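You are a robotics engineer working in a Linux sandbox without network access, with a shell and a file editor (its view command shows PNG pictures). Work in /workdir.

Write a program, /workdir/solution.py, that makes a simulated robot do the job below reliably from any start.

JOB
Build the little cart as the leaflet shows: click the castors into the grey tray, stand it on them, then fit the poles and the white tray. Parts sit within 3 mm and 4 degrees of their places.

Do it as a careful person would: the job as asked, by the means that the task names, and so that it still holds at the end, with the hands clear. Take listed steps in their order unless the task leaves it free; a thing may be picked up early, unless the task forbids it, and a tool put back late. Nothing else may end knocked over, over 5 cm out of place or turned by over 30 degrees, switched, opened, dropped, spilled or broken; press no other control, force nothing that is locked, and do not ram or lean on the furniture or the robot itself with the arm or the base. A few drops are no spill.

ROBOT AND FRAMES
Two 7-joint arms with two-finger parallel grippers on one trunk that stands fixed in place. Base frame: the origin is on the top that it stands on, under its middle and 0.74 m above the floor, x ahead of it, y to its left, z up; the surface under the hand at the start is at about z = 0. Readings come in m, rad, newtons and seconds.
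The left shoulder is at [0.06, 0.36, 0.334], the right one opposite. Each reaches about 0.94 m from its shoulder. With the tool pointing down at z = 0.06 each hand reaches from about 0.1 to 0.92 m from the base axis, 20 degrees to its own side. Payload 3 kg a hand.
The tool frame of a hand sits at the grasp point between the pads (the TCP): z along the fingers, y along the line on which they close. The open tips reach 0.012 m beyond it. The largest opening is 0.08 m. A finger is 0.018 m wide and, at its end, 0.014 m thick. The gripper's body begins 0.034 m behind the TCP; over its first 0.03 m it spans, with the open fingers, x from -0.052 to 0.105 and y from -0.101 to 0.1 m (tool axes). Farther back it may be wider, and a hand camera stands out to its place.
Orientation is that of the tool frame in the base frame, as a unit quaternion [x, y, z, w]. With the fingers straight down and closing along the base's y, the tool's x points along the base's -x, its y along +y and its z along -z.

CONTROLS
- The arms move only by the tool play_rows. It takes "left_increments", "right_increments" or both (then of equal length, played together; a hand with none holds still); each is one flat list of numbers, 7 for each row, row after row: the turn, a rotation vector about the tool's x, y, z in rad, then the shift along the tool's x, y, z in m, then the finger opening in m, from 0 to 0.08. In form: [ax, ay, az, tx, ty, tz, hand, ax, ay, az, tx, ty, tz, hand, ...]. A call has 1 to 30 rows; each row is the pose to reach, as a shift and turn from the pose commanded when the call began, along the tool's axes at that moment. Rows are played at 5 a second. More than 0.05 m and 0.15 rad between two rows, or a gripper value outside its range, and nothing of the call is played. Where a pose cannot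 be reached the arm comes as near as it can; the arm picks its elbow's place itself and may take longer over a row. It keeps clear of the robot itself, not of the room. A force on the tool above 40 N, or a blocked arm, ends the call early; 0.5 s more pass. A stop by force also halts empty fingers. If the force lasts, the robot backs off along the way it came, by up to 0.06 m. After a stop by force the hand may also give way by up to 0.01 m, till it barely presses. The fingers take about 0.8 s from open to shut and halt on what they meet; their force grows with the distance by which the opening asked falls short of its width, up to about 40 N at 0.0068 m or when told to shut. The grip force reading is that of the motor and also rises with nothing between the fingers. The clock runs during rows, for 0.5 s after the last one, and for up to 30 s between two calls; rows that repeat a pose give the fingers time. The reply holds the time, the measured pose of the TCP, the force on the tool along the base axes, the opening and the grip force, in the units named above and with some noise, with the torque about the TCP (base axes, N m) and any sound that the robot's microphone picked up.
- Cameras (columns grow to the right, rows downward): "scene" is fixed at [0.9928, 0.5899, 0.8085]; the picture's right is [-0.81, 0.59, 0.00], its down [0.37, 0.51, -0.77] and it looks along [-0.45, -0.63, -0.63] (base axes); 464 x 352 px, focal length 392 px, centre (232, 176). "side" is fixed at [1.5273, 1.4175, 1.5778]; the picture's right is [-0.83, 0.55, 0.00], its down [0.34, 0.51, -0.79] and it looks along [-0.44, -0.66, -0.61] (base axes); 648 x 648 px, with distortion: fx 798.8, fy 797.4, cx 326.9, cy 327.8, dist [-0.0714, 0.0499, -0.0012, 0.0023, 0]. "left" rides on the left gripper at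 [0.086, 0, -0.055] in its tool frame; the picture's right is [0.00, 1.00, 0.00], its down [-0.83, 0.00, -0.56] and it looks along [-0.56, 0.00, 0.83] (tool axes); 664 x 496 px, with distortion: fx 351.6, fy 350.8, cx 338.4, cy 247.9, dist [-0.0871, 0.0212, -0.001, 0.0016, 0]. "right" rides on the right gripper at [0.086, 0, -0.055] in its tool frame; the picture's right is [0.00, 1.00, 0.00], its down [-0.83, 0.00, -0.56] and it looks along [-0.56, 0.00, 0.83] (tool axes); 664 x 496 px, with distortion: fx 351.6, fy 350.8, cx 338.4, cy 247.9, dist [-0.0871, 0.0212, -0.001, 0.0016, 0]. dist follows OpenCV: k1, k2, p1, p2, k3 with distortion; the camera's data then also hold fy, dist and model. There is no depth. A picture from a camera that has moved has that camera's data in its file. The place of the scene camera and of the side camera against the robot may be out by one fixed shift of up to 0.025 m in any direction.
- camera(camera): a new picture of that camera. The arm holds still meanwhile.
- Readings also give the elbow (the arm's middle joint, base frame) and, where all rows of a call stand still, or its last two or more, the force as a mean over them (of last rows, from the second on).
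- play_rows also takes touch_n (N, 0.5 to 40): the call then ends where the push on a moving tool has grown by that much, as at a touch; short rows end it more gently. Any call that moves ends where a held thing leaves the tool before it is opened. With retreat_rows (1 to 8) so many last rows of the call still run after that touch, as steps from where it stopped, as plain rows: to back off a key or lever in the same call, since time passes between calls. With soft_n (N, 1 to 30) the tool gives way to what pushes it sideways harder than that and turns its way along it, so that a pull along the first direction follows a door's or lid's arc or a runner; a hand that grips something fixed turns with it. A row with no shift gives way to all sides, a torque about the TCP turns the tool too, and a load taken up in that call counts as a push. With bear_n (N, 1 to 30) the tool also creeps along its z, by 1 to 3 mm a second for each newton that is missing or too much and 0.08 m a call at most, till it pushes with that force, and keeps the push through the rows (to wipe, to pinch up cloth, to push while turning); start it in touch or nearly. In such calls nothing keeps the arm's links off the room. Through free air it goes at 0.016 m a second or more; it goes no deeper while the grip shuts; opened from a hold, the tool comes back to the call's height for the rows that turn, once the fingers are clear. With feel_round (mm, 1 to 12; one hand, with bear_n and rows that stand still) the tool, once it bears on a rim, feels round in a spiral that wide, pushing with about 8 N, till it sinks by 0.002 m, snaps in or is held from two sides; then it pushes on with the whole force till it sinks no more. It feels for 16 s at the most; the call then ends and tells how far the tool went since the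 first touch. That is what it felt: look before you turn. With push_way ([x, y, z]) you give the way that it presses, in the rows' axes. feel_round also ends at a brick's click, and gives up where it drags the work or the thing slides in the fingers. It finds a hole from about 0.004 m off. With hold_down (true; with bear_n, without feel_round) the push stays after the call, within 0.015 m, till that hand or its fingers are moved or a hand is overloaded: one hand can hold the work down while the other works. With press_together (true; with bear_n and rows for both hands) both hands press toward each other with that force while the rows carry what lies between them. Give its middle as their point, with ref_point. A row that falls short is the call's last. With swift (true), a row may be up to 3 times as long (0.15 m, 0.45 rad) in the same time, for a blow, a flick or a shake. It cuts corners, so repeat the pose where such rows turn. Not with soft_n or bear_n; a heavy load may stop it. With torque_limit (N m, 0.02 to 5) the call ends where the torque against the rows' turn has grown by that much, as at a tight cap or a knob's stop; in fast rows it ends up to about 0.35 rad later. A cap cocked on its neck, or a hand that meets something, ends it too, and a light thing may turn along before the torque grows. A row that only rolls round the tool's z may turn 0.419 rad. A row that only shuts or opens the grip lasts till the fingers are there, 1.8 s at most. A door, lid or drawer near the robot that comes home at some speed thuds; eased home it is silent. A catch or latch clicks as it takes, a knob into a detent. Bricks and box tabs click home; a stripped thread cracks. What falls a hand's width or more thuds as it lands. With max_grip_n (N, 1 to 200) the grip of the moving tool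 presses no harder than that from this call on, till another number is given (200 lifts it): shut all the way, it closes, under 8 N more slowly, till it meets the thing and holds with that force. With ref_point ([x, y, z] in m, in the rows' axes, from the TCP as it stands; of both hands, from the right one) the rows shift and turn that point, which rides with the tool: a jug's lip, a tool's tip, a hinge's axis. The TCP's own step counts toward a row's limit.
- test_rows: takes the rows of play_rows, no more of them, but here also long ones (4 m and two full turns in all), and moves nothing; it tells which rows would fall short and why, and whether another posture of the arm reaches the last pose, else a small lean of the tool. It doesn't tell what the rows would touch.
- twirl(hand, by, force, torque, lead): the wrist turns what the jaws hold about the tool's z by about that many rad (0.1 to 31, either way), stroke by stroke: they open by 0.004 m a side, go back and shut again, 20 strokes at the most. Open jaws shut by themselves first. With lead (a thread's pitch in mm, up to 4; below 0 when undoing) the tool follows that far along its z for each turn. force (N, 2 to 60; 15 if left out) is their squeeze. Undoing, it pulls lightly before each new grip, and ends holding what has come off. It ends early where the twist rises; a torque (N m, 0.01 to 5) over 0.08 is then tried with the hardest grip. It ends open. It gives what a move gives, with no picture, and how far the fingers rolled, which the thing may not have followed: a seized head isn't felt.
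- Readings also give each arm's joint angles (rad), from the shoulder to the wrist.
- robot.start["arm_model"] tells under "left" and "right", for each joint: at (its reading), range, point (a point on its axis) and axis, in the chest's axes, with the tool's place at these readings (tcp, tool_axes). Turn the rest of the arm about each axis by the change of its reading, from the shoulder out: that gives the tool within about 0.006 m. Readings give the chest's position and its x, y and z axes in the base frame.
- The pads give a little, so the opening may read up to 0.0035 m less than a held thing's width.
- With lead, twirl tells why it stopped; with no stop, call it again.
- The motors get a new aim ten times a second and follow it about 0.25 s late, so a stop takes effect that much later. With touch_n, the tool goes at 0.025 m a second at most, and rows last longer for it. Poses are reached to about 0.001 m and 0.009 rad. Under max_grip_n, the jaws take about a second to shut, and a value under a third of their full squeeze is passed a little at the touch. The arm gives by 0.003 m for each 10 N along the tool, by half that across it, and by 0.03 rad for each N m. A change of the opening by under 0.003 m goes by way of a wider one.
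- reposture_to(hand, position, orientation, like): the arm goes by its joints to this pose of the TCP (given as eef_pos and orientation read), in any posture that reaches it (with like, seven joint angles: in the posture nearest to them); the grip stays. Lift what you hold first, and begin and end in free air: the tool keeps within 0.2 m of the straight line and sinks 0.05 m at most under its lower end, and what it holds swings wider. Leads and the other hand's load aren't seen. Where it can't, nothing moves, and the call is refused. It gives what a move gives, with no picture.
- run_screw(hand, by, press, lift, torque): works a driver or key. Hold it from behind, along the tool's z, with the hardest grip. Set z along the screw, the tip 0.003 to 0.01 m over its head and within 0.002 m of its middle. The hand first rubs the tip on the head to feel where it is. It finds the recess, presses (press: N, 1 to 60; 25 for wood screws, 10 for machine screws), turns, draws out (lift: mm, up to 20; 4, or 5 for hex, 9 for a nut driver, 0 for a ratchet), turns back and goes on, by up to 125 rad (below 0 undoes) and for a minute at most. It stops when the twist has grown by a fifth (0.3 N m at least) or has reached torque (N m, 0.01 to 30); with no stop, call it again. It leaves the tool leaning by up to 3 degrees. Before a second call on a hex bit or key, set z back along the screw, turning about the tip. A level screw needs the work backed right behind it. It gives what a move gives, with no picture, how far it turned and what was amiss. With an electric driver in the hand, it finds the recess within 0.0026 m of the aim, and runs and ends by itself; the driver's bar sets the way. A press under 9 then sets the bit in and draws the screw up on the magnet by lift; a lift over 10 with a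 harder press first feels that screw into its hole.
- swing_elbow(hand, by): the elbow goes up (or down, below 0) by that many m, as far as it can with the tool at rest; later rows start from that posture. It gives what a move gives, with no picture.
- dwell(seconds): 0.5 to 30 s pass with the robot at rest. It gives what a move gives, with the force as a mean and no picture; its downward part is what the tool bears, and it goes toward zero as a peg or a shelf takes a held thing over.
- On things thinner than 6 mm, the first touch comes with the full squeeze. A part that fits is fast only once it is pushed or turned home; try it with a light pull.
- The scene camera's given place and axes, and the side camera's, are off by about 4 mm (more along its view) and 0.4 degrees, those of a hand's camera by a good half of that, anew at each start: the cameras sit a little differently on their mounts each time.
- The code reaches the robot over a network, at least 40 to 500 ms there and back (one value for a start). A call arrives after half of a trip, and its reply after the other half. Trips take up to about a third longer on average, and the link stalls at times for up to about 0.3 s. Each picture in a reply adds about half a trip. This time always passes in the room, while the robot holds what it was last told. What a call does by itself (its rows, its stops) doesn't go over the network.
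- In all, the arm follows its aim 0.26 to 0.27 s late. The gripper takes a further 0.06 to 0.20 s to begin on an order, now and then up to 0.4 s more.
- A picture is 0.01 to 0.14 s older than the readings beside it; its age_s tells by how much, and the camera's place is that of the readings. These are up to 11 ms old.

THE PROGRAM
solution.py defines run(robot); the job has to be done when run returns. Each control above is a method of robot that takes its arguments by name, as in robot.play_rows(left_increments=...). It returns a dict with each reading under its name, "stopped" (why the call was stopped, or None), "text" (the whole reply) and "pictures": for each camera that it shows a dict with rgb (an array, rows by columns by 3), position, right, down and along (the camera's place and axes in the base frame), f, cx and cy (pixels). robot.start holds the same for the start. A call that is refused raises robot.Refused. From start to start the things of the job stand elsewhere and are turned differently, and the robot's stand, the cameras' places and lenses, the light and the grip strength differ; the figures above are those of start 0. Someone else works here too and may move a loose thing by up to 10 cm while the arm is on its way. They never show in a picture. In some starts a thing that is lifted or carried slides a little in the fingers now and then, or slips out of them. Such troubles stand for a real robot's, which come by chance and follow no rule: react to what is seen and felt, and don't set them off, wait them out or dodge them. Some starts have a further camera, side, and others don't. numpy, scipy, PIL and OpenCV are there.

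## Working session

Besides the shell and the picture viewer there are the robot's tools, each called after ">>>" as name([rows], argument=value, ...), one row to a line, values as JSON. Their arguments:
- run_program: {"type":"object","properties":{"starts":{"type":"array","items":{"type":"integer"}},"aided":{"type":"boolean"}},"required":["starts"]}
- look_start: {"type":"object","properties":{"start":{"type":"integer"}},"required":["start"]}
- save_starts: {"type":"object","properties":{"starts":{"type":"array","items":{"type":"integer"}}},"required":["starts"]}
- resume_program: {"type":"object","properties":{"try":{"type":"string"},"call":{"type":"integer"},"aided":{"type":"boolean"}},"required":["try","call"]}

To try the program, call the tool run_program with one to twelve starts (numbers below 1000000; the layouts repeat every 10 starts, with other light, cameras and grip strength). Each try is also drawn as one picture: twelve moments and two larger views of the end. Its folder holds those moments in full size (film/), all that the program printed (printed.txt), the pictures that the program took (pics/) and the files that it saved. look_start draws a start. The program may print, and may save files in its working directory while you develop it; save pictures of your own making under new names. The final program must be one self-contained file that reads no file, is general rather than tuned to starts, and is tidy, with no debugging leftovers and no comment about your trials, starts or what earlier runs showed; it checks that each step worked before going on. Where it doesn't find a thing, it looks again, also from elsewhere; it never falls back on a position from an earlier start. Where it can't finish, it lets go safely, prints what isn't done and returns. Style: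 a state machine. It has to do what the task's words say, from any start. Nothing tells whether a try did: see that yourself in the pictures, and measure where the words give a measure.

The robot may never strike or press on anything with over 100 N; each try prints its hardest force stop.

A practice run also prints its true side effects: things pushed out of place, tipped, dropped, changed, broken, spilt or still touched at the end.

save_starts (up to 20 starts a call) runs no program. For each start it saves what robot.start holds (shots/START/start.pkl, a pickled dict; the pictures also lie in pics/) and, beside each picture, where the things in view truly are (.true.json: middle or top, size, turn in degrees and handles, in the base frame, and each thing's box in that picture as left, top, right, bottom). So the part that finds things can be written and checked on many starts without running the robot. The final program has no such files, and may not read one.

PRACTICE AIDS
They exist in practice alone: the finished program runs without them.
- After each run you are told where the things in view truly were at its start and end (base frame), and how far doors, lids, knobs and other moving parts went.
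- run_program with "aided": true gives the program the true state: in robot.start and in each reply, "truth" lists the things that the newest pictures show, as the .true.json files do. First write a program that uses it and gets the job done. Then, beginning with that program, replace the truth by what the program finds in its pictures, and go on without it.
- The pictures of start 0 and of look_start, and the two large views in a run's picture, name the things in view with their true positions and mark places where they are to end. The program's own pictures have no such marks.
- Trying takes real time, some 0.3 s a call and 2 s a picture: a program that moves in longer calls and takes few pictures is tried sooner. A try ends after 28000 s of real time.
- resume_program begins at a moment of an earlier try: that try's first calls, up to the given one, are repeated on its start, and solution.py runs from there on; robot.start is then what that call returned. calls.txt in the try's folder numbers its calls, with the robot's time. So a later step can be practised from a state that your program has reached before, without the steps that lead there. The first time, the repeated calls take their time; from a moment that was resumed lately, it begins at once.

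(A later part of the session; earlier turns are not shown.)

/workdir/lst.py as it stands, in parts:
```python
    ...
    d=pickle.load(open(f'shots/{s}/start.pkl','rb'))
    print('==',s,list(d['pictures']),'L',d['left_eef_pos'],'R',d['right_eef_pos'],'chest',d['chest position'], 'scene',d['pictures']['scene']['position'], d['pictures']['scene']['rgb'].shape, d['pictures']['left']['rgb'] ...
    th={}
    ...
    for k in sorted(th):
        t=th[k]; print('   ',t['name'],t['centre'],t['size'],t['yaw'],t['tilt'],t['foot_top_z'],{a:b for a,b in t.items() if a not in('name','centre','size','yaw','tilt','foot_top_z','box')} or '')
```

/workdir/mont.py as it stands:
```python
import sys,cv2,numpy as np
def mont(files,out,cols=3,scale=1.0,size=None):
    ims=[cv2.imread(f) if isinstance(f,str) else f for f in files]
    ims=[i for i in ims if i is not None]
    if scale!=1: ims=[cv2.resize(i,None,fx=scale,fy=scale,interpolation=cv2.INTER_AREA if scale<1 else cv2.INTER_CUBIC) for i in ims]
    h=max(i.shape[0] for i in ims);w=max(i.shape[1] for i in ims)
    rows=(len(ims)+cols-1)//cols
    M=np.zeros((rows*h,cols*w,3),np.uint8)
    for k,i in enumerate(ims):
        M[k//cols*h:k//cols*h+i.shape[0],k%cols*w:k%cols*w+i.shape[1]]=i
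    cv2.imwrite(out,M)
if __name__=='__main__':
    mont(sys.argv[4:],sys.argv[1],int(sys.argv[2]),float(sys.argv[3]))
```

View /workdir/v/a.png

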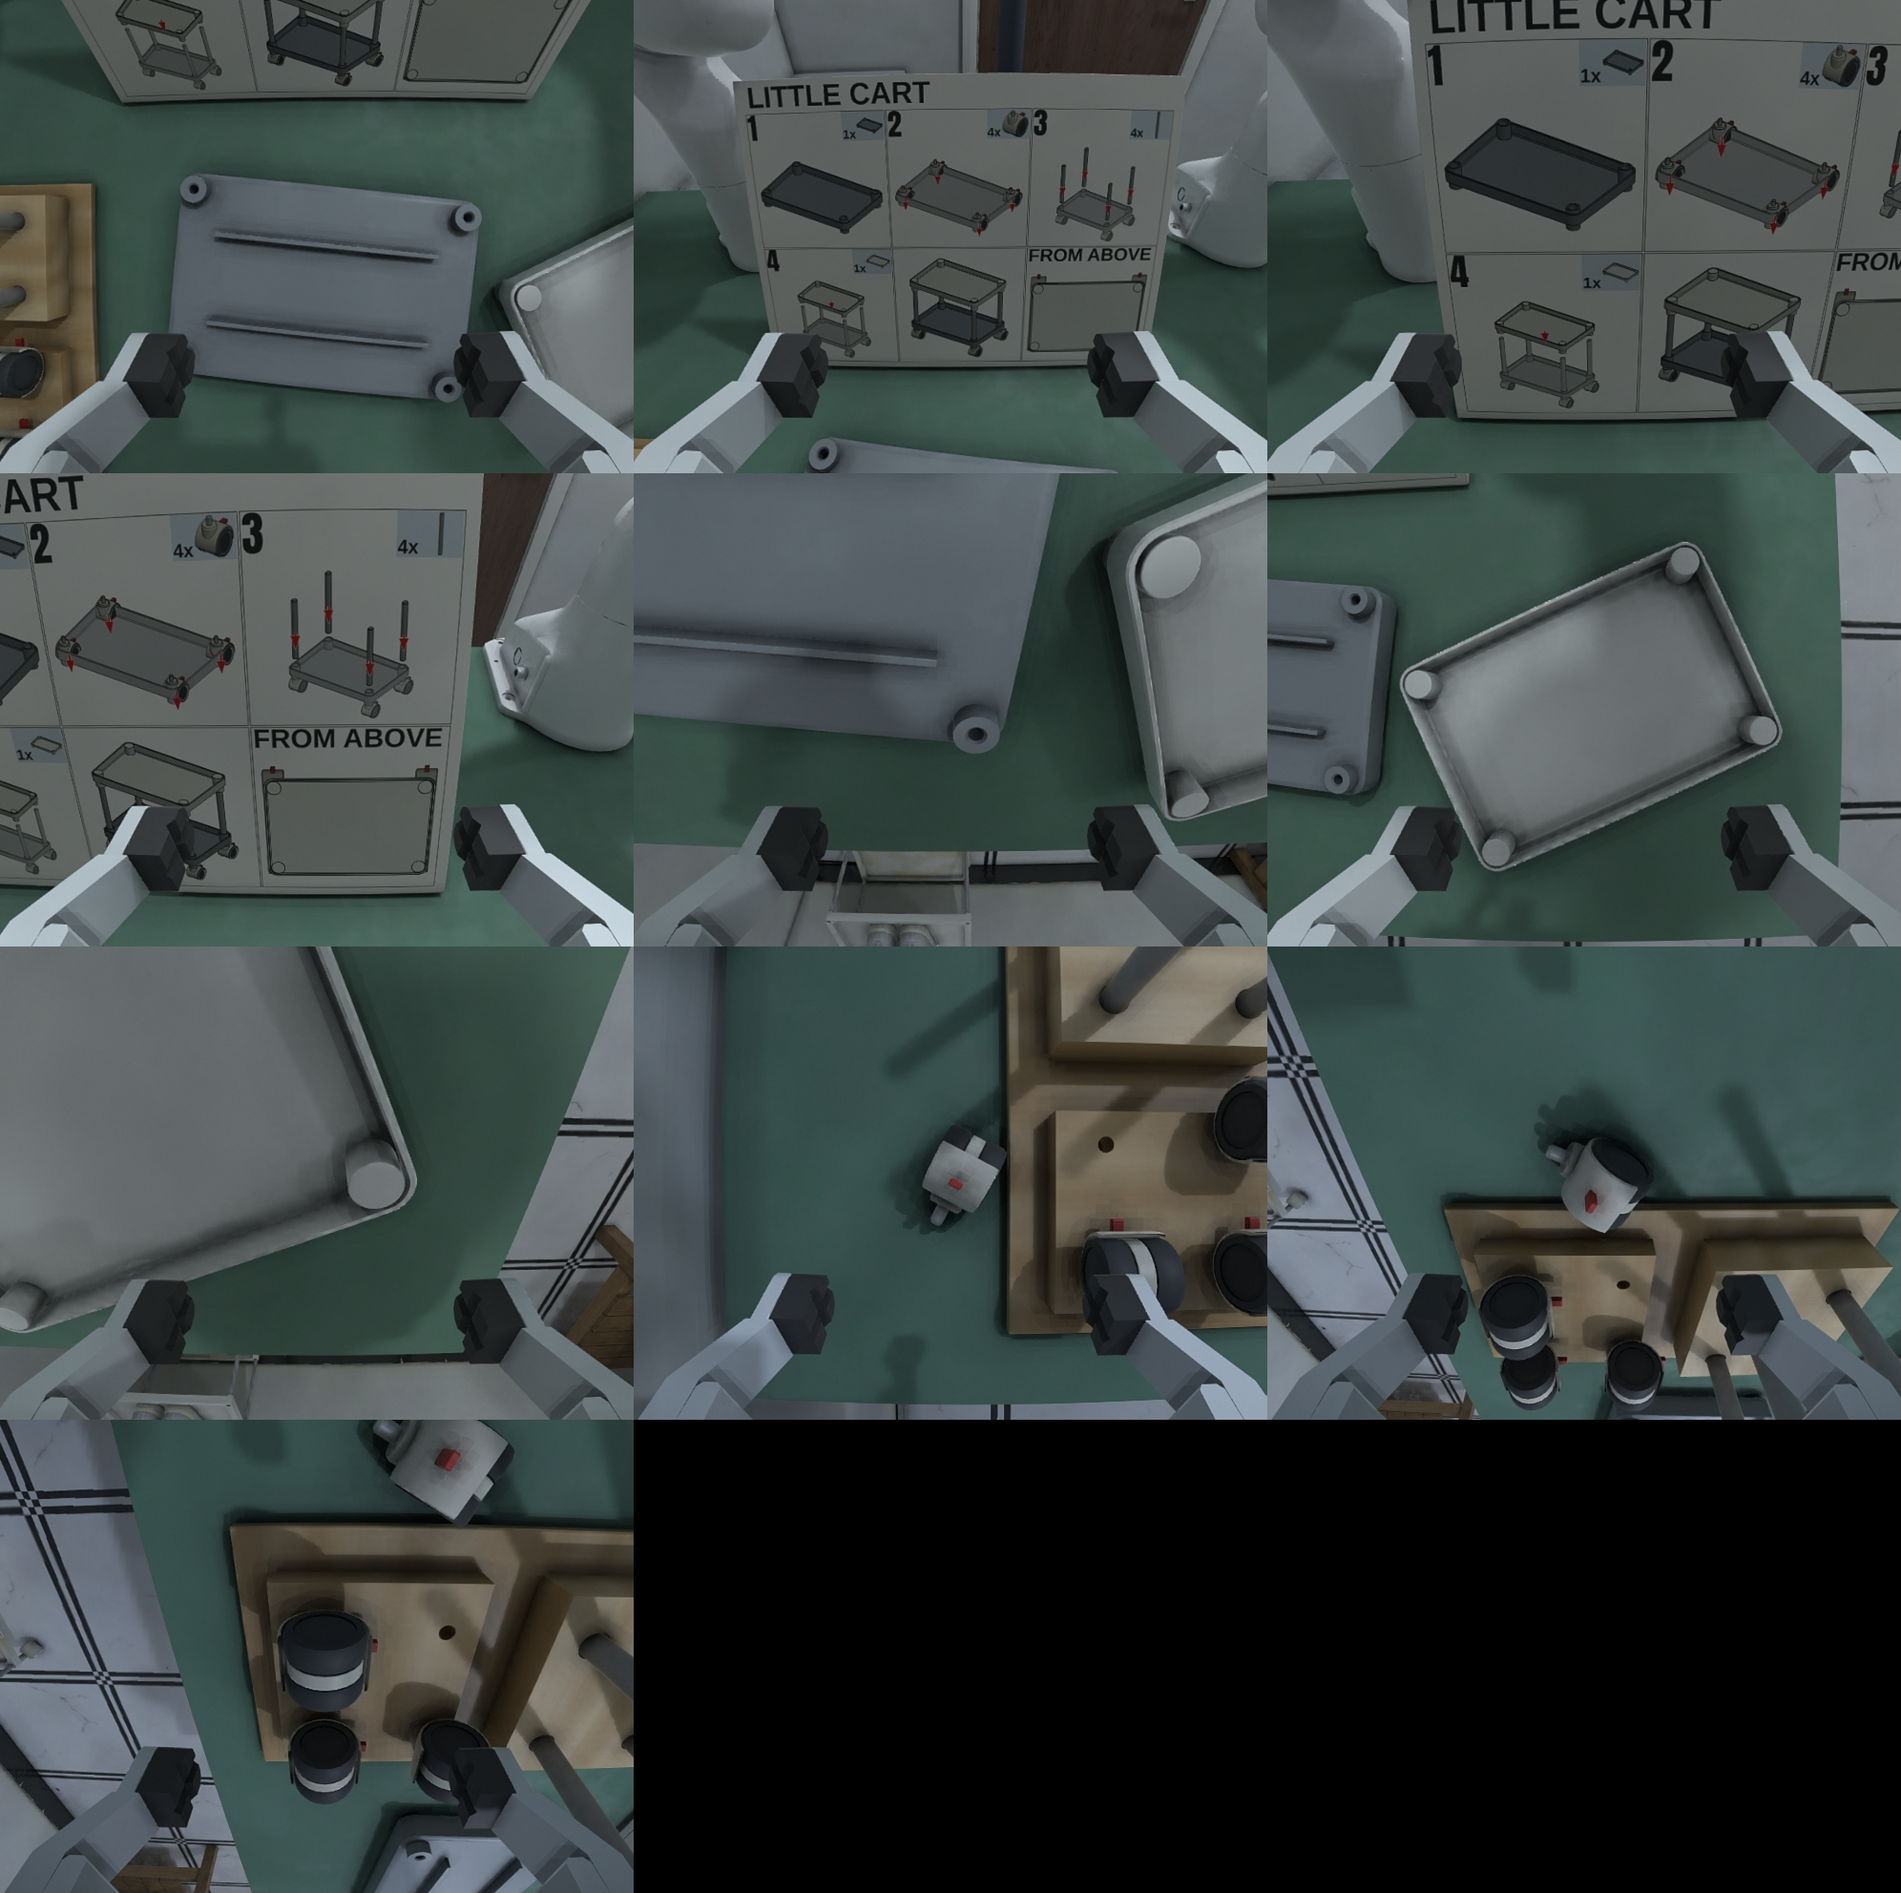

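```bash
cd /workdir && cat > dev.py <<'E'
import numpy as np, pickle, os, sys, cv2
from scipy.spatial.transform import Rotation as Rot
np.set_printoptions(precision=4,suppress=True,linewidth=160)
def pose_of(rd,h):
    T=np.eye(4); T[:3,:3]=Rot.from_quat(rd[h+'_orientation']).as_matrix(); T[:3,3]=rd[h+'_eef_pos']; return T
def P(p,R=np.eye(3)):
    T=np.eye(4);T[:3,:3]=R;T[:3,3]=p;return T
DOWN=np.diag([-1.,1,-1])
def Rz(a): return Rot.from_euler('z',a,degrees=True).as_matrix()
def Ry(a): return Rot.from_euler('y',a,degrees=True).as_matrix()
def Rx(a): return Rot.from_euler('x',a,degrees=True).as_matrix()
CAM=np.array([0.086,0,-0.055])
def view(target,dist,yaw=0,pitch=0):
    R=Rz(yaw)@Ry(pitch)@DOWN
    al=R@np.array([-0.56,0,0.83])
    return P(np.array(target)-al*dist-R@CAM,R)
def D(p,yaw=0,pitch=0): return P(p,Rz(yaw)@Ry(pitch)@DOWN)
class Dev:
    def __init__(s,robot):
        s.r=robot; s.rd=robot.start; s.log=[]
        if 'left_eef_pos' not in s.rd: s.rd=robot.dwell(seconds=0.5)
        s.cmd={h:pose_of(s.rd,h) for h in('left','right')}
        s.g={h:min(0.08,s.rd[h+'_grip_width']) for h in s.cmd}
        for h in s.g:
            if s.rd[h+'_finger_force']>5: s.g[h]=0
    def pose(s,h): return pose_of(s.rd,h)
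    def show(s,h,tag=''):
        r=s.rd
        E=np.linalg.inv(s.cmd[h])@pose_of(r,h)
        extra=[l for l in r['text'].split('\n') if not l.startswith(('left','right','chest','t:'))]
        print(tag,h,r['t'],r['stopped'],'p',r[h+'_eef_pos'],'e',np.round(E[:3,3]*1000,1),np.round(Rot.from_matrix(E[:3,:3]).as_rotvec()*1000,0),'F',r[h+'_wrist_force'],r[h+'_torque'],'g',r[h+'_grip_width'],r[h+'_finger_force'],'q',np.round(r[h+'_joint angles'],2).tolist(),extra or '')
    def move(s,h,T=None,g=None,step=0.04,ang=0.14,hold=0,quiet=False,**kw):
        if T is None: T=s.cmd[h]
        if g is not None: s.g[h]=g
        while True:
            T0=s.cmd[h]; Dl=np.linalg.inv(T0)@T
            rv=Rot.from_matrix(Dl[:3,:3]).as_rotvec(); t=Dl[:3,3]
            n=int(max(np.ceil(np.linalg.norm(rv)/ang),np.ceil(np.linalg.norm(t)/step),1))
            m=min(n,30-hold)
            rows=[]
            for i in list(range(1,m+1))+[m]*(hold if m==n else 0): rows+=list(rv*i/n)+list(t*i/n)+[s.g[h]]
            s.rd=s.r.play_rows(**{h+'_increments':[float(x) for x in rows]},**kw)
            s.cmd[h]=T0@P(t*m/n,Rot.from_rotvec(rv*m/n).as_matrix())
            if m==n or s.rd['stopped']:break
        if not quiet or s.rd['stopped']: s.show(h)
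        if s.rd['stopped'] or 'bear_n' in kw: s.cmd[h]=s.pose(h)
        return s.rd
    def rel(s,h,d,**kw):
        T=s.cmd[h].copy(); T[:3,3]+=d; return s.move(h,T,**kw)
    def dwell(s,h,t=0.5):
        s.rd=s.r.dwell(seconds=t); s.show(h,'dwell'); return s.rd
    def snap(s,c,tag=''):
        r=s.r.camera(camera=c); s.log.append(dict(rd={k:v for k,v in s.rd.items() if k!='pictures'},pic=r['pictures'][c],cam=c,tag=tag,truth=r.get('truth')))
        pickle.dump(s.log,open('log.pkl','wb'))
        return r
    def truth(s,name):
        r=s.r.camera(camera='side')
        out=[t for t in r['truth'] if name in t['name']]
        for t in out: print('   T',t['name'],t['centre'],t['size'],t['yaw'],t['tilt'],t['foot_top_z'],{a:b for a,b in t.items() if a not in('name','centre','size','yaw','tilt','foot_top_z','box')} or '')
        return out
def campose(c):
    R=np.c_[c['right'],c['down'],c['along']]; u,_,v=np.linalg.svd(R); return P(c['position'],u@v)
def KD(c): return np.array([[c['f'],0,c['cx']],[0,c.get('fy',c['f']),c['cy']],[0,0,1.]]),np.array(c.get('dist',np.zeros(5)),float)
def proj(c,X,T=None):
    T=campose(c) if T is None else T
    X=(np.atleast_2d(X)-T[:3,3])@T[:3,:3]; K,d=KD(c)
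    return cv2.projectPoints(X.astype(float),np.zeros(3),np.zeros(3),K,d)[0][:,0]
def ortho(c,o,ex,ey,xr,yr,res=0.0005,grid=0.01,gain=1.0,T=None):
    """picture warped on the plane o+x*ex+y*ey with grid ticks"""
    xs=np.arange(xr[0],xr[1],res);ys=np.arange(yr[0],yr[1],res)
    X=np.array(o)+xs[None,:,None]*np.array(ex)+ys[:,None,None]*np.array(ey)
    uv=proj(c,X.reshape(-1,3),T).reshape(len(ys),len(xs),2).astype(np.float32)-0.5
    im=cv2.remap(c['rgb'][...,::-1].copy(),uv[...,0],uv[...,1],cv2.INTER_CUBIC)
    im=np.clip(255*(im/255.*gain)**0.75,0,255).astype(np.uint8)
    ov=im.copy()
    if grid:
        for x in np.arange(np.ceil(xr[0]/grid),xr[1]/grid):
            u=int(round((x*grid-xr[0])/res)); cv2.line(ov,(u,0),(u,len(ys)),(0,255,255) if x else (0,0,255),1)
        for y in np.arange(np.ceil(yr[0]/grid),yr[1]/grid):
            v=int(round((y*grid-yr[0])/res)); cv2.line(ov,(0,v),(len(xs),v),(0,255,255) if y else (0,0,255),1)
        im=cv2.addWeighted(im,0.75,ov,0.25,0)
        for x in np.arange(np.ceil(xr[0]/grid),xr[1]/grid):
            u=int(round((x*grid-xr[0])/res))
            if grid/res>=30 or x%2==0: cv2.putText(im,str(int(round(x*grid*1000))),(u-8,10),0,0.35,(0,255,255),1)
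        for y in np.arange(np.ceil(yr[0]/grid),yr[1]/grid):
            v=int(round((y*grid-yr[0])/res)); cv2.putText(im,str(int(round(y*grid*1000))),(0,v+3),0,0.35,(0,255,255),1)
    return im
E
cat > solution.py <<'E'
import sys; sys.path.insert(0,'/workdir')
from dev import *
def run(robot):
    d=Dev(robot)
    d.move('left',D([0.5,0.3,0.35],-45))
    d.move('left',view([0.5,-0.12,0.38],0.36,-90,-56))
    d.move('right',D([0.5,-0.12,0.30],0))
    d.snap('left','hand0')
    for y in (45,90,135,180):
        d.move('right',D([0.5,-0.12,0.30],y)); d.snap('left','hand%d'%y)
    d.move('right',D([0.5,-0.12,0.30],90),g=0.036); d.snap('left','hand90c')
    # castor
    d.move('right',D([0.615,-0.363,0.30],179),g=0.056)
    d.move('right',D([0.615,-0.363,0.10],179)); d.snap('right','over')
    d.move('right',D([0.615,-0.363,0.054],180),step=0.01,touch_n=5); d.snap('right','at')
    d.move('right',g=0.0,hold=2); d.snap('right','held')
    d.rel('right',[0,0,0.03],step=0.005);d.dwell('right',2)
    d.rel('right',[0,0,0.15]); d.snap('right','lifted')
    d.move('left',view([0.5,-0.12,0.27],0.19,-90,-56))
    d.move('right',D([0.5,-0.15,0.30],179))
    for y in (179,135,90,45,0,-45,-80):
        d.move('right',D([0.5,-0.15,0.30],y)); d.snap('left','cast%d'%y)
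    d.truth('castor')
E
python3 - <<'E'
import pickle,sys
sys.path.insert(0,'/workdir')
from dev import *
for s in range(0,8):
    d=pickle.load(open(f'/workdir/shots/{s}/start.pkl','rb'))
    for h in('left','right'):
        M=np.linalg.inv(pose_of(d,h))@campose(d['pictures'][h]); c=d['pictures'][h]
        print(s,h,M[:3,3],M[:3,2],c['f'],c['cx'],c['cy'],c['dist'],end=' | ')
    print()
log=pickle.load(open('/workdir/runs/003_start0/log.pkl','rb'))
for a,b in log: print(a['left_joint angles'],a['right_joint angles'])
E
```

```text
0 left [ 0.0863  0.     -0.0541] [-0.5622 -0.0008  0.827 ] 351.6 338.4 247.9 [-0.0871  0.0212 -0.001   0.0016  0.    ] | 0 right [ 0.0864  0.     -0.0557] [-0.5619 -0.0007  0.8272] 351.6 338.4 247.9 [-0.0871  0.0212 -0.001   0.0016  0.    ] | 
1 left [ 0.0848  0.0004 -0.054 ] [-0.5632 -0.0002  0.8263] 351.6 338.4 247.9 [-0.0871  0.0212 -0.001   0.0016  0.    ] | 1 right [ 0.0851  0.0001 -0.0556] [-0.5632 -0.0002  0.8263] 351.6 338.4 247.9 [-0.0871  0.0212 -0.001   0.0016  0.    ] | 
2 left [ 0.0849  0.0003 -0.054 ] [-0.5618  0.0004  0.8273] 351.6 338.4 247.9 [-0.0871  0.0212 -0.001   0.0016  0.    ] | 2 right [ 0.0853  0.0005 -0.0555] [-0.5619  0.0005  0.8272] 351.6 338.4 247.9 [-0.0871  0.0212 -0.001   0.0016  0.    ] | 
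3 left [ 0.086   0.0003 -0.0542] [-0.5628 -0.0001  0.8266] 351.6 338.4 247.9 [-0.0871  0.0212 -0.001   0.0016  0.    ] | 3 right [ 0.0857  0.0005 -0.0556] [-0.5625  0.0003  0.8268] 351.6 338.4 247.9 [-0.0871  0.0212 -0.001   0.0016  0.    ] | 
4 left [ 0.086  -0.0003 -0.0543] [-0.5624  0.0004  0.8269] 351.6 338.4 247.9 [-0.0871  0.0212 -0.001   0.0016  0.    ] | 4 right [ 0.0858 -0.0002 -0.0557] [-0.5624  0.0002  0.8269] 351.6 338.4 247.9 [-0.0871  0.0212 -0.001   0.0016  0.    ] | 
5 left [ 0.0866 -0.0003 -0.0542] [-0.5622  0.0018  0.827 ] 351.6 338.4 247.9 [-0.0871  0.0212 -0.001   0.0016  0.    ] | 5 right [ 0.0862 -0.0002 -0.056 ] [-0.5622  0.0015  0.827 ] 351.6 338.4 247.9 [-0.0871  0.0212 -0.001   0.0016  0.    ] | 
6 left [ 0.0864  0.     -0.0541] [-0.5626  0.0002  0.8267] 351.6 338.4 247.9 [-0.0871  0.0212 -0.001   0.0016  0.    ] | 6 right [ 0.0861 -0.0002 -0.0554] [-0.5627  0.0004  0.8266] 351.6 338.4 247.9 [-0.0871  0.0212 -0.001   0.0016  0.    ] | 
7 left [ 0.0864  0.0003 -0.0541] [-0.5617  0.0002  0.8274] 351.6 338.4 247.9 [-0.0871  0.0212 -0.001   0.0016  0.    ] | 7 right [ 0.0864 -0.0001 -0.0554] [-0.5616  0.0001  0.8274] 351.6 338.4 247.9 [-0.0871  0.0212 -0.001   0.0016  0.    ] | 
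[-0.038, 0.654, 0.93, 1.662, -0.065, 1.459, 0.904] [-0.389, -0.452, -0.009, 2.447, -0.003, 1.147, -0.394]
[-0.024, 1.012, 0.955, 1.414, 0.318, 1.957, 1.031] [-0.389, -0.452, -0.009, 2.447, -0.003, 1.147, -0.394]
[0.195, 1.157, 0.93, 1.384, 0.307, 1.731, 1.038] [-0.387, -0.45, -0.009, 2.447, -0.003, 1.147, -0.394]
[-0.328, 0.819, 0.963, 2.012, 0.243, 1.73, 0.771] [-0.389, -0.45, -0.009, 2.447, -0.003, 1.147, -0.394]
[-0.122, 0.504, 0.74, 2.128, -0.531, 0.698, 0.974] [-0.389, -0.452, -0.009, 2.447, -0.003, 1.145, -0.394]
[-0.553, 0.372, 0.784, 1.953, -0.108, 1.503, 0.314] [-0.387, -0.45, -0.009, 2.447, -0.003, 1.145, -0.394]
[-0.763, 0.225, 0.661, 2.548, -0.33, 0.44, 0.187] [-0.387, -0.452, -0.009, 2.447, -0.003, 1.145, -0.394]
[-0.759, 0.223, 0.66, 2.55, -0.332, 0.438, 0.19] [-0.257, 0.674, 0.003, 1.592, -0.143, 1.456, -0.19]
[-0.759, 0.223, 0.66, 2.55, -0.332, 0.438, 0.19] [-0.37, 0.318, 0.012, 2.251, -0.009, 0.574, -1.923]
[-0.759, 0.223, 0.66, 2.55, -0.332, 0.438, 0.19] [-0.23, 0.342, 0.063, 2.173, -0.04, 0.63, -1.709]
```

>>> run_program(starts=[2], aided=true)

```text
start 2: the program ran to its end; ended at 65 s after 42 calls; force stops 0; side effects: tr castor1 is still touched; picture: runs/004_start2/film.png
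truly, at the start (base frame, m): grey cart tray middle [0.483, -0.058, 0.021], turned 84.0 degrees; cart pole middle [0.465, -0.443, 0.099], turned 0.0 degrees; cart pole middle [0.465, -0.363, 0.099], turned 0.0 degrees; cart pole middle [0.395, -0.443, 0.099], turned 0.0 degrees; cart pole middle [0.395, -0.363, 0.099], turned 0.0 degrees; white cart tray middle [0.567, 0.244, 0.021], turned 4.0 degrees; castor middle [0.615, -0.443, 0.043], turned 90.0 degrees; castor middle [0.615, -0.363, 0.043], turned 90.0 degrees; castor middle [0.535, -0.443, 0.043], turned 90.0 degrees; castor middle [0.535, -0.363, 0.043], turned 90.0 degrees; cart parts board middle [0.51, -0.403, 0.02], turned 90.0 degrees
truly, at the end (base frame, m): grey cart tray middle [0.483, -0.058, 0.021], turned 84.0 degrees; cart pole middle [0.465, -0.443, 0.099], turned 0.0 degrees; cart pole middle [0.465, -0.363, 0.099], turned 0.0 degrees; cart pole middle [0.395, -0.443, 0.099], turned 0.0 degrees; cart pole middle [0.395, -0.363, 0.099], turned 0.0 degrees; white cart tray middle [0.567, 0.244, 0.021], turned 4.0 degrees; castor middle [0.615, -0.443, 0.043], turned 90.0 degrees; castor middle [0.5, -0.151, 0.288], turned -170.0 degrees; castor middle [0.535, -0.443, 0.043], turned 90.0 degrees; castor middle [0.535, -0.363, 0.043], turned 90.0 degrees; cart parts board middle [0.51, -0.403, 0.02], turned 90.0 degrees; cart leaflet middle [0.181, -0.009, 0.133], turned 96.0 degrees
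.51, 0.13, 2.18, -0.14, 0.46, -3.05] 
 right 37.6 None p [0.6149, -0.3626, 0.0838] e [-0.1 -0.4  0.2] [-0. -2.  4.] F [0.2, 0.3, -0.2] [0.01, 0.02, 0.0] g 0.0357 27.7 q [-0.16, 0.44, 0.15, 2.2, -0.13, 0.52, -3.05] 
dwell right 40.4 None p [0.6149, -0.3626, 0.0837] e [-0.1 -0.4  0.3] [-0. -2.  4.] F [1.2, 0.6, -0.9] [0.04, 0.01, 0.05] g 0.0357 28.2 q [-0.16, 0.44, 0.15, 2.2, -0.13, 0.52, -3.05] 
 right 42.1 None p [0.6153, -0.3623, 0.2324] e [ 0.3 -0.7  1.6] [-0. -4.  4.] F [-1.3, -0.5, -0.2] [0.02, 0.01, 0.03] g 0.0357 28.0 q [-0.21, 0.15, 0.21, 2.16, -0.04, 0.84, -3.11] 
 left 44.7 None p [0.4983, -0.0231, 0.3126] e [-1.5 -1.7 -1.5] [-3.  0.  0.] F [-0.6, -0.1, 0.7] [0.02, 0.0, 0.01] g 0.0796 0.0 q [0.97, 0.0, -0.39, 2.28, 1.39, 0.78, -2.03] 
 right 47.0 None p [0.5019, -0.1495, 0.299] e [ 1.9 -0.5  1. ] [ 4. -4.  1.] F [-0.2, -0.3, -0.9] [0.02, -0.01, -0.01] g 0.0357 27.5 q [0.02, -0.15, 0.42, 2.31, 0.08, 0.96, -2.74] 
 right 48.1 None p [0.5021, -0.1498, 0.2988] e [ 2.1 -0.2  1.2] [ 4. -2.  1.] F [0.4, 1.0, -0.5] [0.0, 0.01, 0.01] g 0.0357 28.1 q [0.02, -0.15, 0.42, 2.31, 0.08, 0.96, -2.74] 
 right 50.7 None p [0.5008, -0.1496, 0.3004] e [ 0.3 -0.8 -0.4] [ 1. -3. -1.] F [0.5, -0.5, 0.2] [0.01, 0.0, -0.01] g 0.0357 27.7 q [-0.02, -0.16, 0.46, 2.32, 0.09, 0.97, -1.98] 
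 right 53.2 None p [0.5001, -0.1503, 0.3] e [ 0.3 -0.1  0. ] [ 1. -4. -7.] F [-0.8, -0.5, -0.4] [0.01, 0.0, 0.0] g 0.0357 28.3 q [-0.07, -0.16, 0.5, 2.32, 0.1, 0.96, -1.21] 
 right 55.8 None p [0.5004, -0.1498, 0.2998] e [-0.4 -0.1  0.2] [-1.  2. -3.] F [0.5, -0.8, -0.1] [-0.02, 0.0, -0.01] g 0.0357 27.7 q [-0.12, -0.16, 0.55, 2.32, 0.11, 0.97, -0.43] 
 right 58.4 None p [0.5, -0.15, 0.3001] e [ 0.  -0.  -0.1] [-0. -2. -2.] F [-0.4, 0.8, 0.9] [-0.02, -0.01, 0.04] g 0.0357 28.1 q [-0.18, -0.17, 0.61, 2.32, 0.12, 0.97, 0.35] 
 right 61.0 None p [0.5003, -0.1504, 0.2999] e [-0.5 -0.1  0.1] [-1. -2. -6.] F [-0.2, -0.5, 0.0] [0.01, 0.0, -0.01] g 0.0357 27.6 q [-0.24, -0.18, 0.67, 2.32, 0.13, 0.97, 1.13] 
 right 63.4 None p [0.4998, -0.1502, 0.3003] e [-0.2 -0.2 -0.3] [-3.  3. -2.] F [-0.2, -0.4, 0.1] [0.03, -0.02, -0.01] g 0.0357 29.1 q [-0.34, -0.2, 0.76, 2.32, 0.17, 0.97, 1.71] 
   T castor [0.615, -0.443, 0.043] [0.036, 0.041, 0.059] 90.0 0 [0.013, 0.072] 
   T castor [0.5, -0.151, 0.288] [0.036, 0.041, 0.059] -170.0 0 [0.258, 0.318] 
   T castor [0.535, -0.443, 0.043] [0.036, 0.041, 0.059] 90.0 0 [0.013, 0.072] 
   T castor [0.535, -0.363, 0.043] [0.036, 0.041, 0.059] 90.0 0 [0.013, 0.072]
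```

```bash
cd /workdir && head -20 runs/004_start2/printed.txt | cut -c1-220; python3 - <<'E'
from dev import *
from mont import mont
log=pickle.load(open('runs/004_start2/log.pkl','rb'))
ims=[]
for l in log:
    if l['tag'].startswith('hand'):
        T=pose_of(l['rd'],'right')
        ims.append(ortho(l['pic'],T[:3,3],[-1,0,0],[0,0,-1],(-0.14,0.14),(-0.27,0.03),res=0.0005,grid=0.02))
mont(ims,'v/a.png',3)
ims=[]
for l in log:
    if l['tag'].startswith('cast'):
        T=pose_of(l['rd'],'right')
        ims.append(ortho(l['pic'],T[:3,3],[-1,0,0],[0,0,-1],(-0.045,0.045),(-0.05,0.055),res=0.0002,grid=0.01,gain=1.3))
mont(ims,'v/b.png',4)
mont([l['pic']['rgb'][...,::-1] for l in log if l['cam']=='right'],'v/c.png',2)
E
```

```text
 left 3.4 None p [0.5004, 0.3005, 0.3494] e [0.1 0.6 0.6] [0. 0. 0.] F [0.0, -0.3, 0.6] [-0.01, 0.01, 0.02] g 0.0796 0.1 q [0.27, -0.33, -0.13, 2.37, -0.04, 1.09, -0.61] 
 left 6.9 None p [0.4998, 0.1463, 0.4202] e [-0.  -0.2  0.5] [-3.  0.  0.] F [0.7, -0.3, 0.3] [-0.01, 0.01, -0.01] g 0.0796 0.1 q [0.78, -0.38, -0.54, 2.38, 0.92, 1.02, -1.8] 
 right 9.9 None p [0.4997, -0.1207, 0.2985] e [ 0.3 -0.7  1.5] [2. 0. 0.] F [0.2, -0.8, 0.2] [0.01, -0.01, 0.01] g 0.08 0.0 q [-0.04, -0.12, 0.53, 2.28, 0.07, 0.97, 0.45] 
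 right 12.5 None p [0.5004, -0.1204, 0.3001] e [ 0.  -0.6 -0.1] [ 0.  0. -0.] F [-0.4, -0.8, 1.2] [-0.01, -0.04, 0.06] g 0.08 0.1 q [0.02, -0.11, 0.47, 2.27, 0.06, 0.97, -0.34] 
 right 15.0 None p [0.5002, -0.1191, 0.3002] e [-0.9 -0.2 -0.2] [-1. -1. -3.] F [0.6, -0.1, 0.8] [-0.01, -0.01, 0.0] g 0.08 0.0 q [0.07, -0.11, 0.42, 2.27, 0.05, 0.97, -1.11] 
 right 17.6 None p [0.5009, -0.1191, 0.3001] e [ 0.  -1.3 -0.1] [-2.  1. -1.] F [0.2, -0.5, -0.4] [0.0, -0.02, -0.03] g 0.08 0.1 q [0.12, -0.1, 0.37, 2.27, 0.04, 0.97, -1.89] 
 right 20.1 None p [0.5001, -0.1194, 0.2999] e [ 0.1 -0.6  0.1] [ 0.  2. -8.] F [0.0, -0.9, -0.4] [-0.01, 0.02, 0.01] g 0.08 0.1 q [0.17, -0.11, 0.32, 2.27, 0.04, 0.97, -2.68] 
 right 23.9 None p [0.4997, -0.1196, 0.2996] e [-0.4  0.3  0.4] [ 0.  0. -1.] F [0.9, 0.4, 0.0] [-0.03, -0.02, 0.0] g 0.0354 0.0 q [0.1, -0.11, 0.39, 2.27, 0.05, 0.97, -1.11] 
 right 27.7 None p [0.6156, -0.3636, 0.299] e [0.6 0.6 1. ] [ 2. -4.  1.] F [-0.2, -0.8, -0.8] [0.0, -0.01, 0.0] g 0.0555 0.0 q [-0.08, 0.06, 0.07, 2.08, -0.0, 1.0, -3.13] 
 right 29.5 None p [0.6149, -0.3632, 0.0992] e [-0.1  0.2  0.8] [-0. -6.  5.] F [-0.4, -0.6, -0.2] [-0.03, -0.02, 0.04] g 0.0555 0.1 q [-0.16, 0.4, 0.14, 2.2, -0.11, 0.55, -3.05] 
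 right 32.7 None p [0.6159, -0.3638, 0.0545] e [ 0.9  0.8 -0.5] [-0. -2.  4.] F [0.7, -0.6, 1.0] [0.02, -0.01, -0.03] g 0.0555 0.0 q [-0.15, 0.51, 0.13, 2.18, -0.14, 0.46, -3.05] 
 right 35.0 None p [0.6158, -0.3639, 0.0546] e [ 0.8  0.9 -0.6] [-0. -2.  4.] F [0.0, -0.3, -0.9] [-0.01, 0.01, -0.03] g 0.0357 28.1 q [-0.15, 0.51, 0.13, 2.18, -0.14, 0.46, -3.05] 
 right 37.6 None p [0.6149, -0.3626, 0.0838] e [-0.1 -0.4  0.2] [-0. -2.  4.] F [0.2, 0.3, -0.2] [0.01, 0.02, 0.0] g 0.0357 27.7 q [-0.16, 0.44, 0.15, 2.2, -0.13, 0.52, -3.05] 
dwell right 40.4 None p [0.6149, -0.3626, 0.0837] e [-0.1 -0.4  0.3] [-0. -2.  4.] F [1.2, 0.6, -0.9] [0.04, 0.01, 0.05] g 0.0357 28.2 q [-0.16, 0.44, 0.15, 2.2, -0.13, 0.52, -3.05] 
 right 42.1 None p [0.6153, -0.3623, 0.2324] e [ 0.3 -0.7  1.6] [-0. -4.  4.] F [-1.3, -0.5, -0.2] [0.02, 0.01, 0.03] g 0.0357 28.0 q [-0.21, 0.15, 0.21, 2.16, -0.04, 0.84, -3.11] 
 left 44.7 None p [0.4983, -0.0231, 0.3126] e [-1.5 -1.7 -1.5] [-3.  0.  0.] F [-0.6, -0.1, 0.7] [0.02, 0.0, 0.01] g 0.0796 0.0 q [0.97, 0.0, -0.39, 2.28, 1.39, 0.78, -2.03] 
 right 47.0 None p [0.5019, -0.1495, 0.299] e [ 1.9 -0.5  1. ] [ 4. -4.  1.] F [-0.2, -0.3, -0.9] [0.02, -0.01, -0.01] g 0.0357 27.5 q [0.02, -0.15, 0.42, 2.31, 0.08, 0.96, -2.74] 
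 right 48.1 None p [0.5021, -0.1498, 0.2988] e [ 2.1 -0.2  1.2] [ 4. -2.  1.] F [0.4, 1.0, -0.5] [0.0, 0.01, 0.01] g 0.0357 28.1 q [0.02, -0.15, 0.42, 2.31, 0.08, 0.96, -2.74] 
 right 50.7 None p [0.5008, -0.1496, 0.3004] e [ 0.3 -0.8 -0.4] [ 1. -3. -1.] F [0.5, -0.5, 0.2] [0.01, 0.0, -0.01] g 0.0357 27.7 q [-0.02, -0.16, 0.46, 2.32, 0.09, 0.97, -1.98] 
 right 53.2 None p [0.5001, -0.1503, 0.3] e [ 0.3 -0.1  0. ] [ 1. -4. -7.] F [-0.8, -0.5, -0.4] [0.01, 0.0, 0.0] g 0.0357 28.3 q [-0.07, -0.16, 0.5, 2.32, 0.1, 0.96, -1.21] 
```

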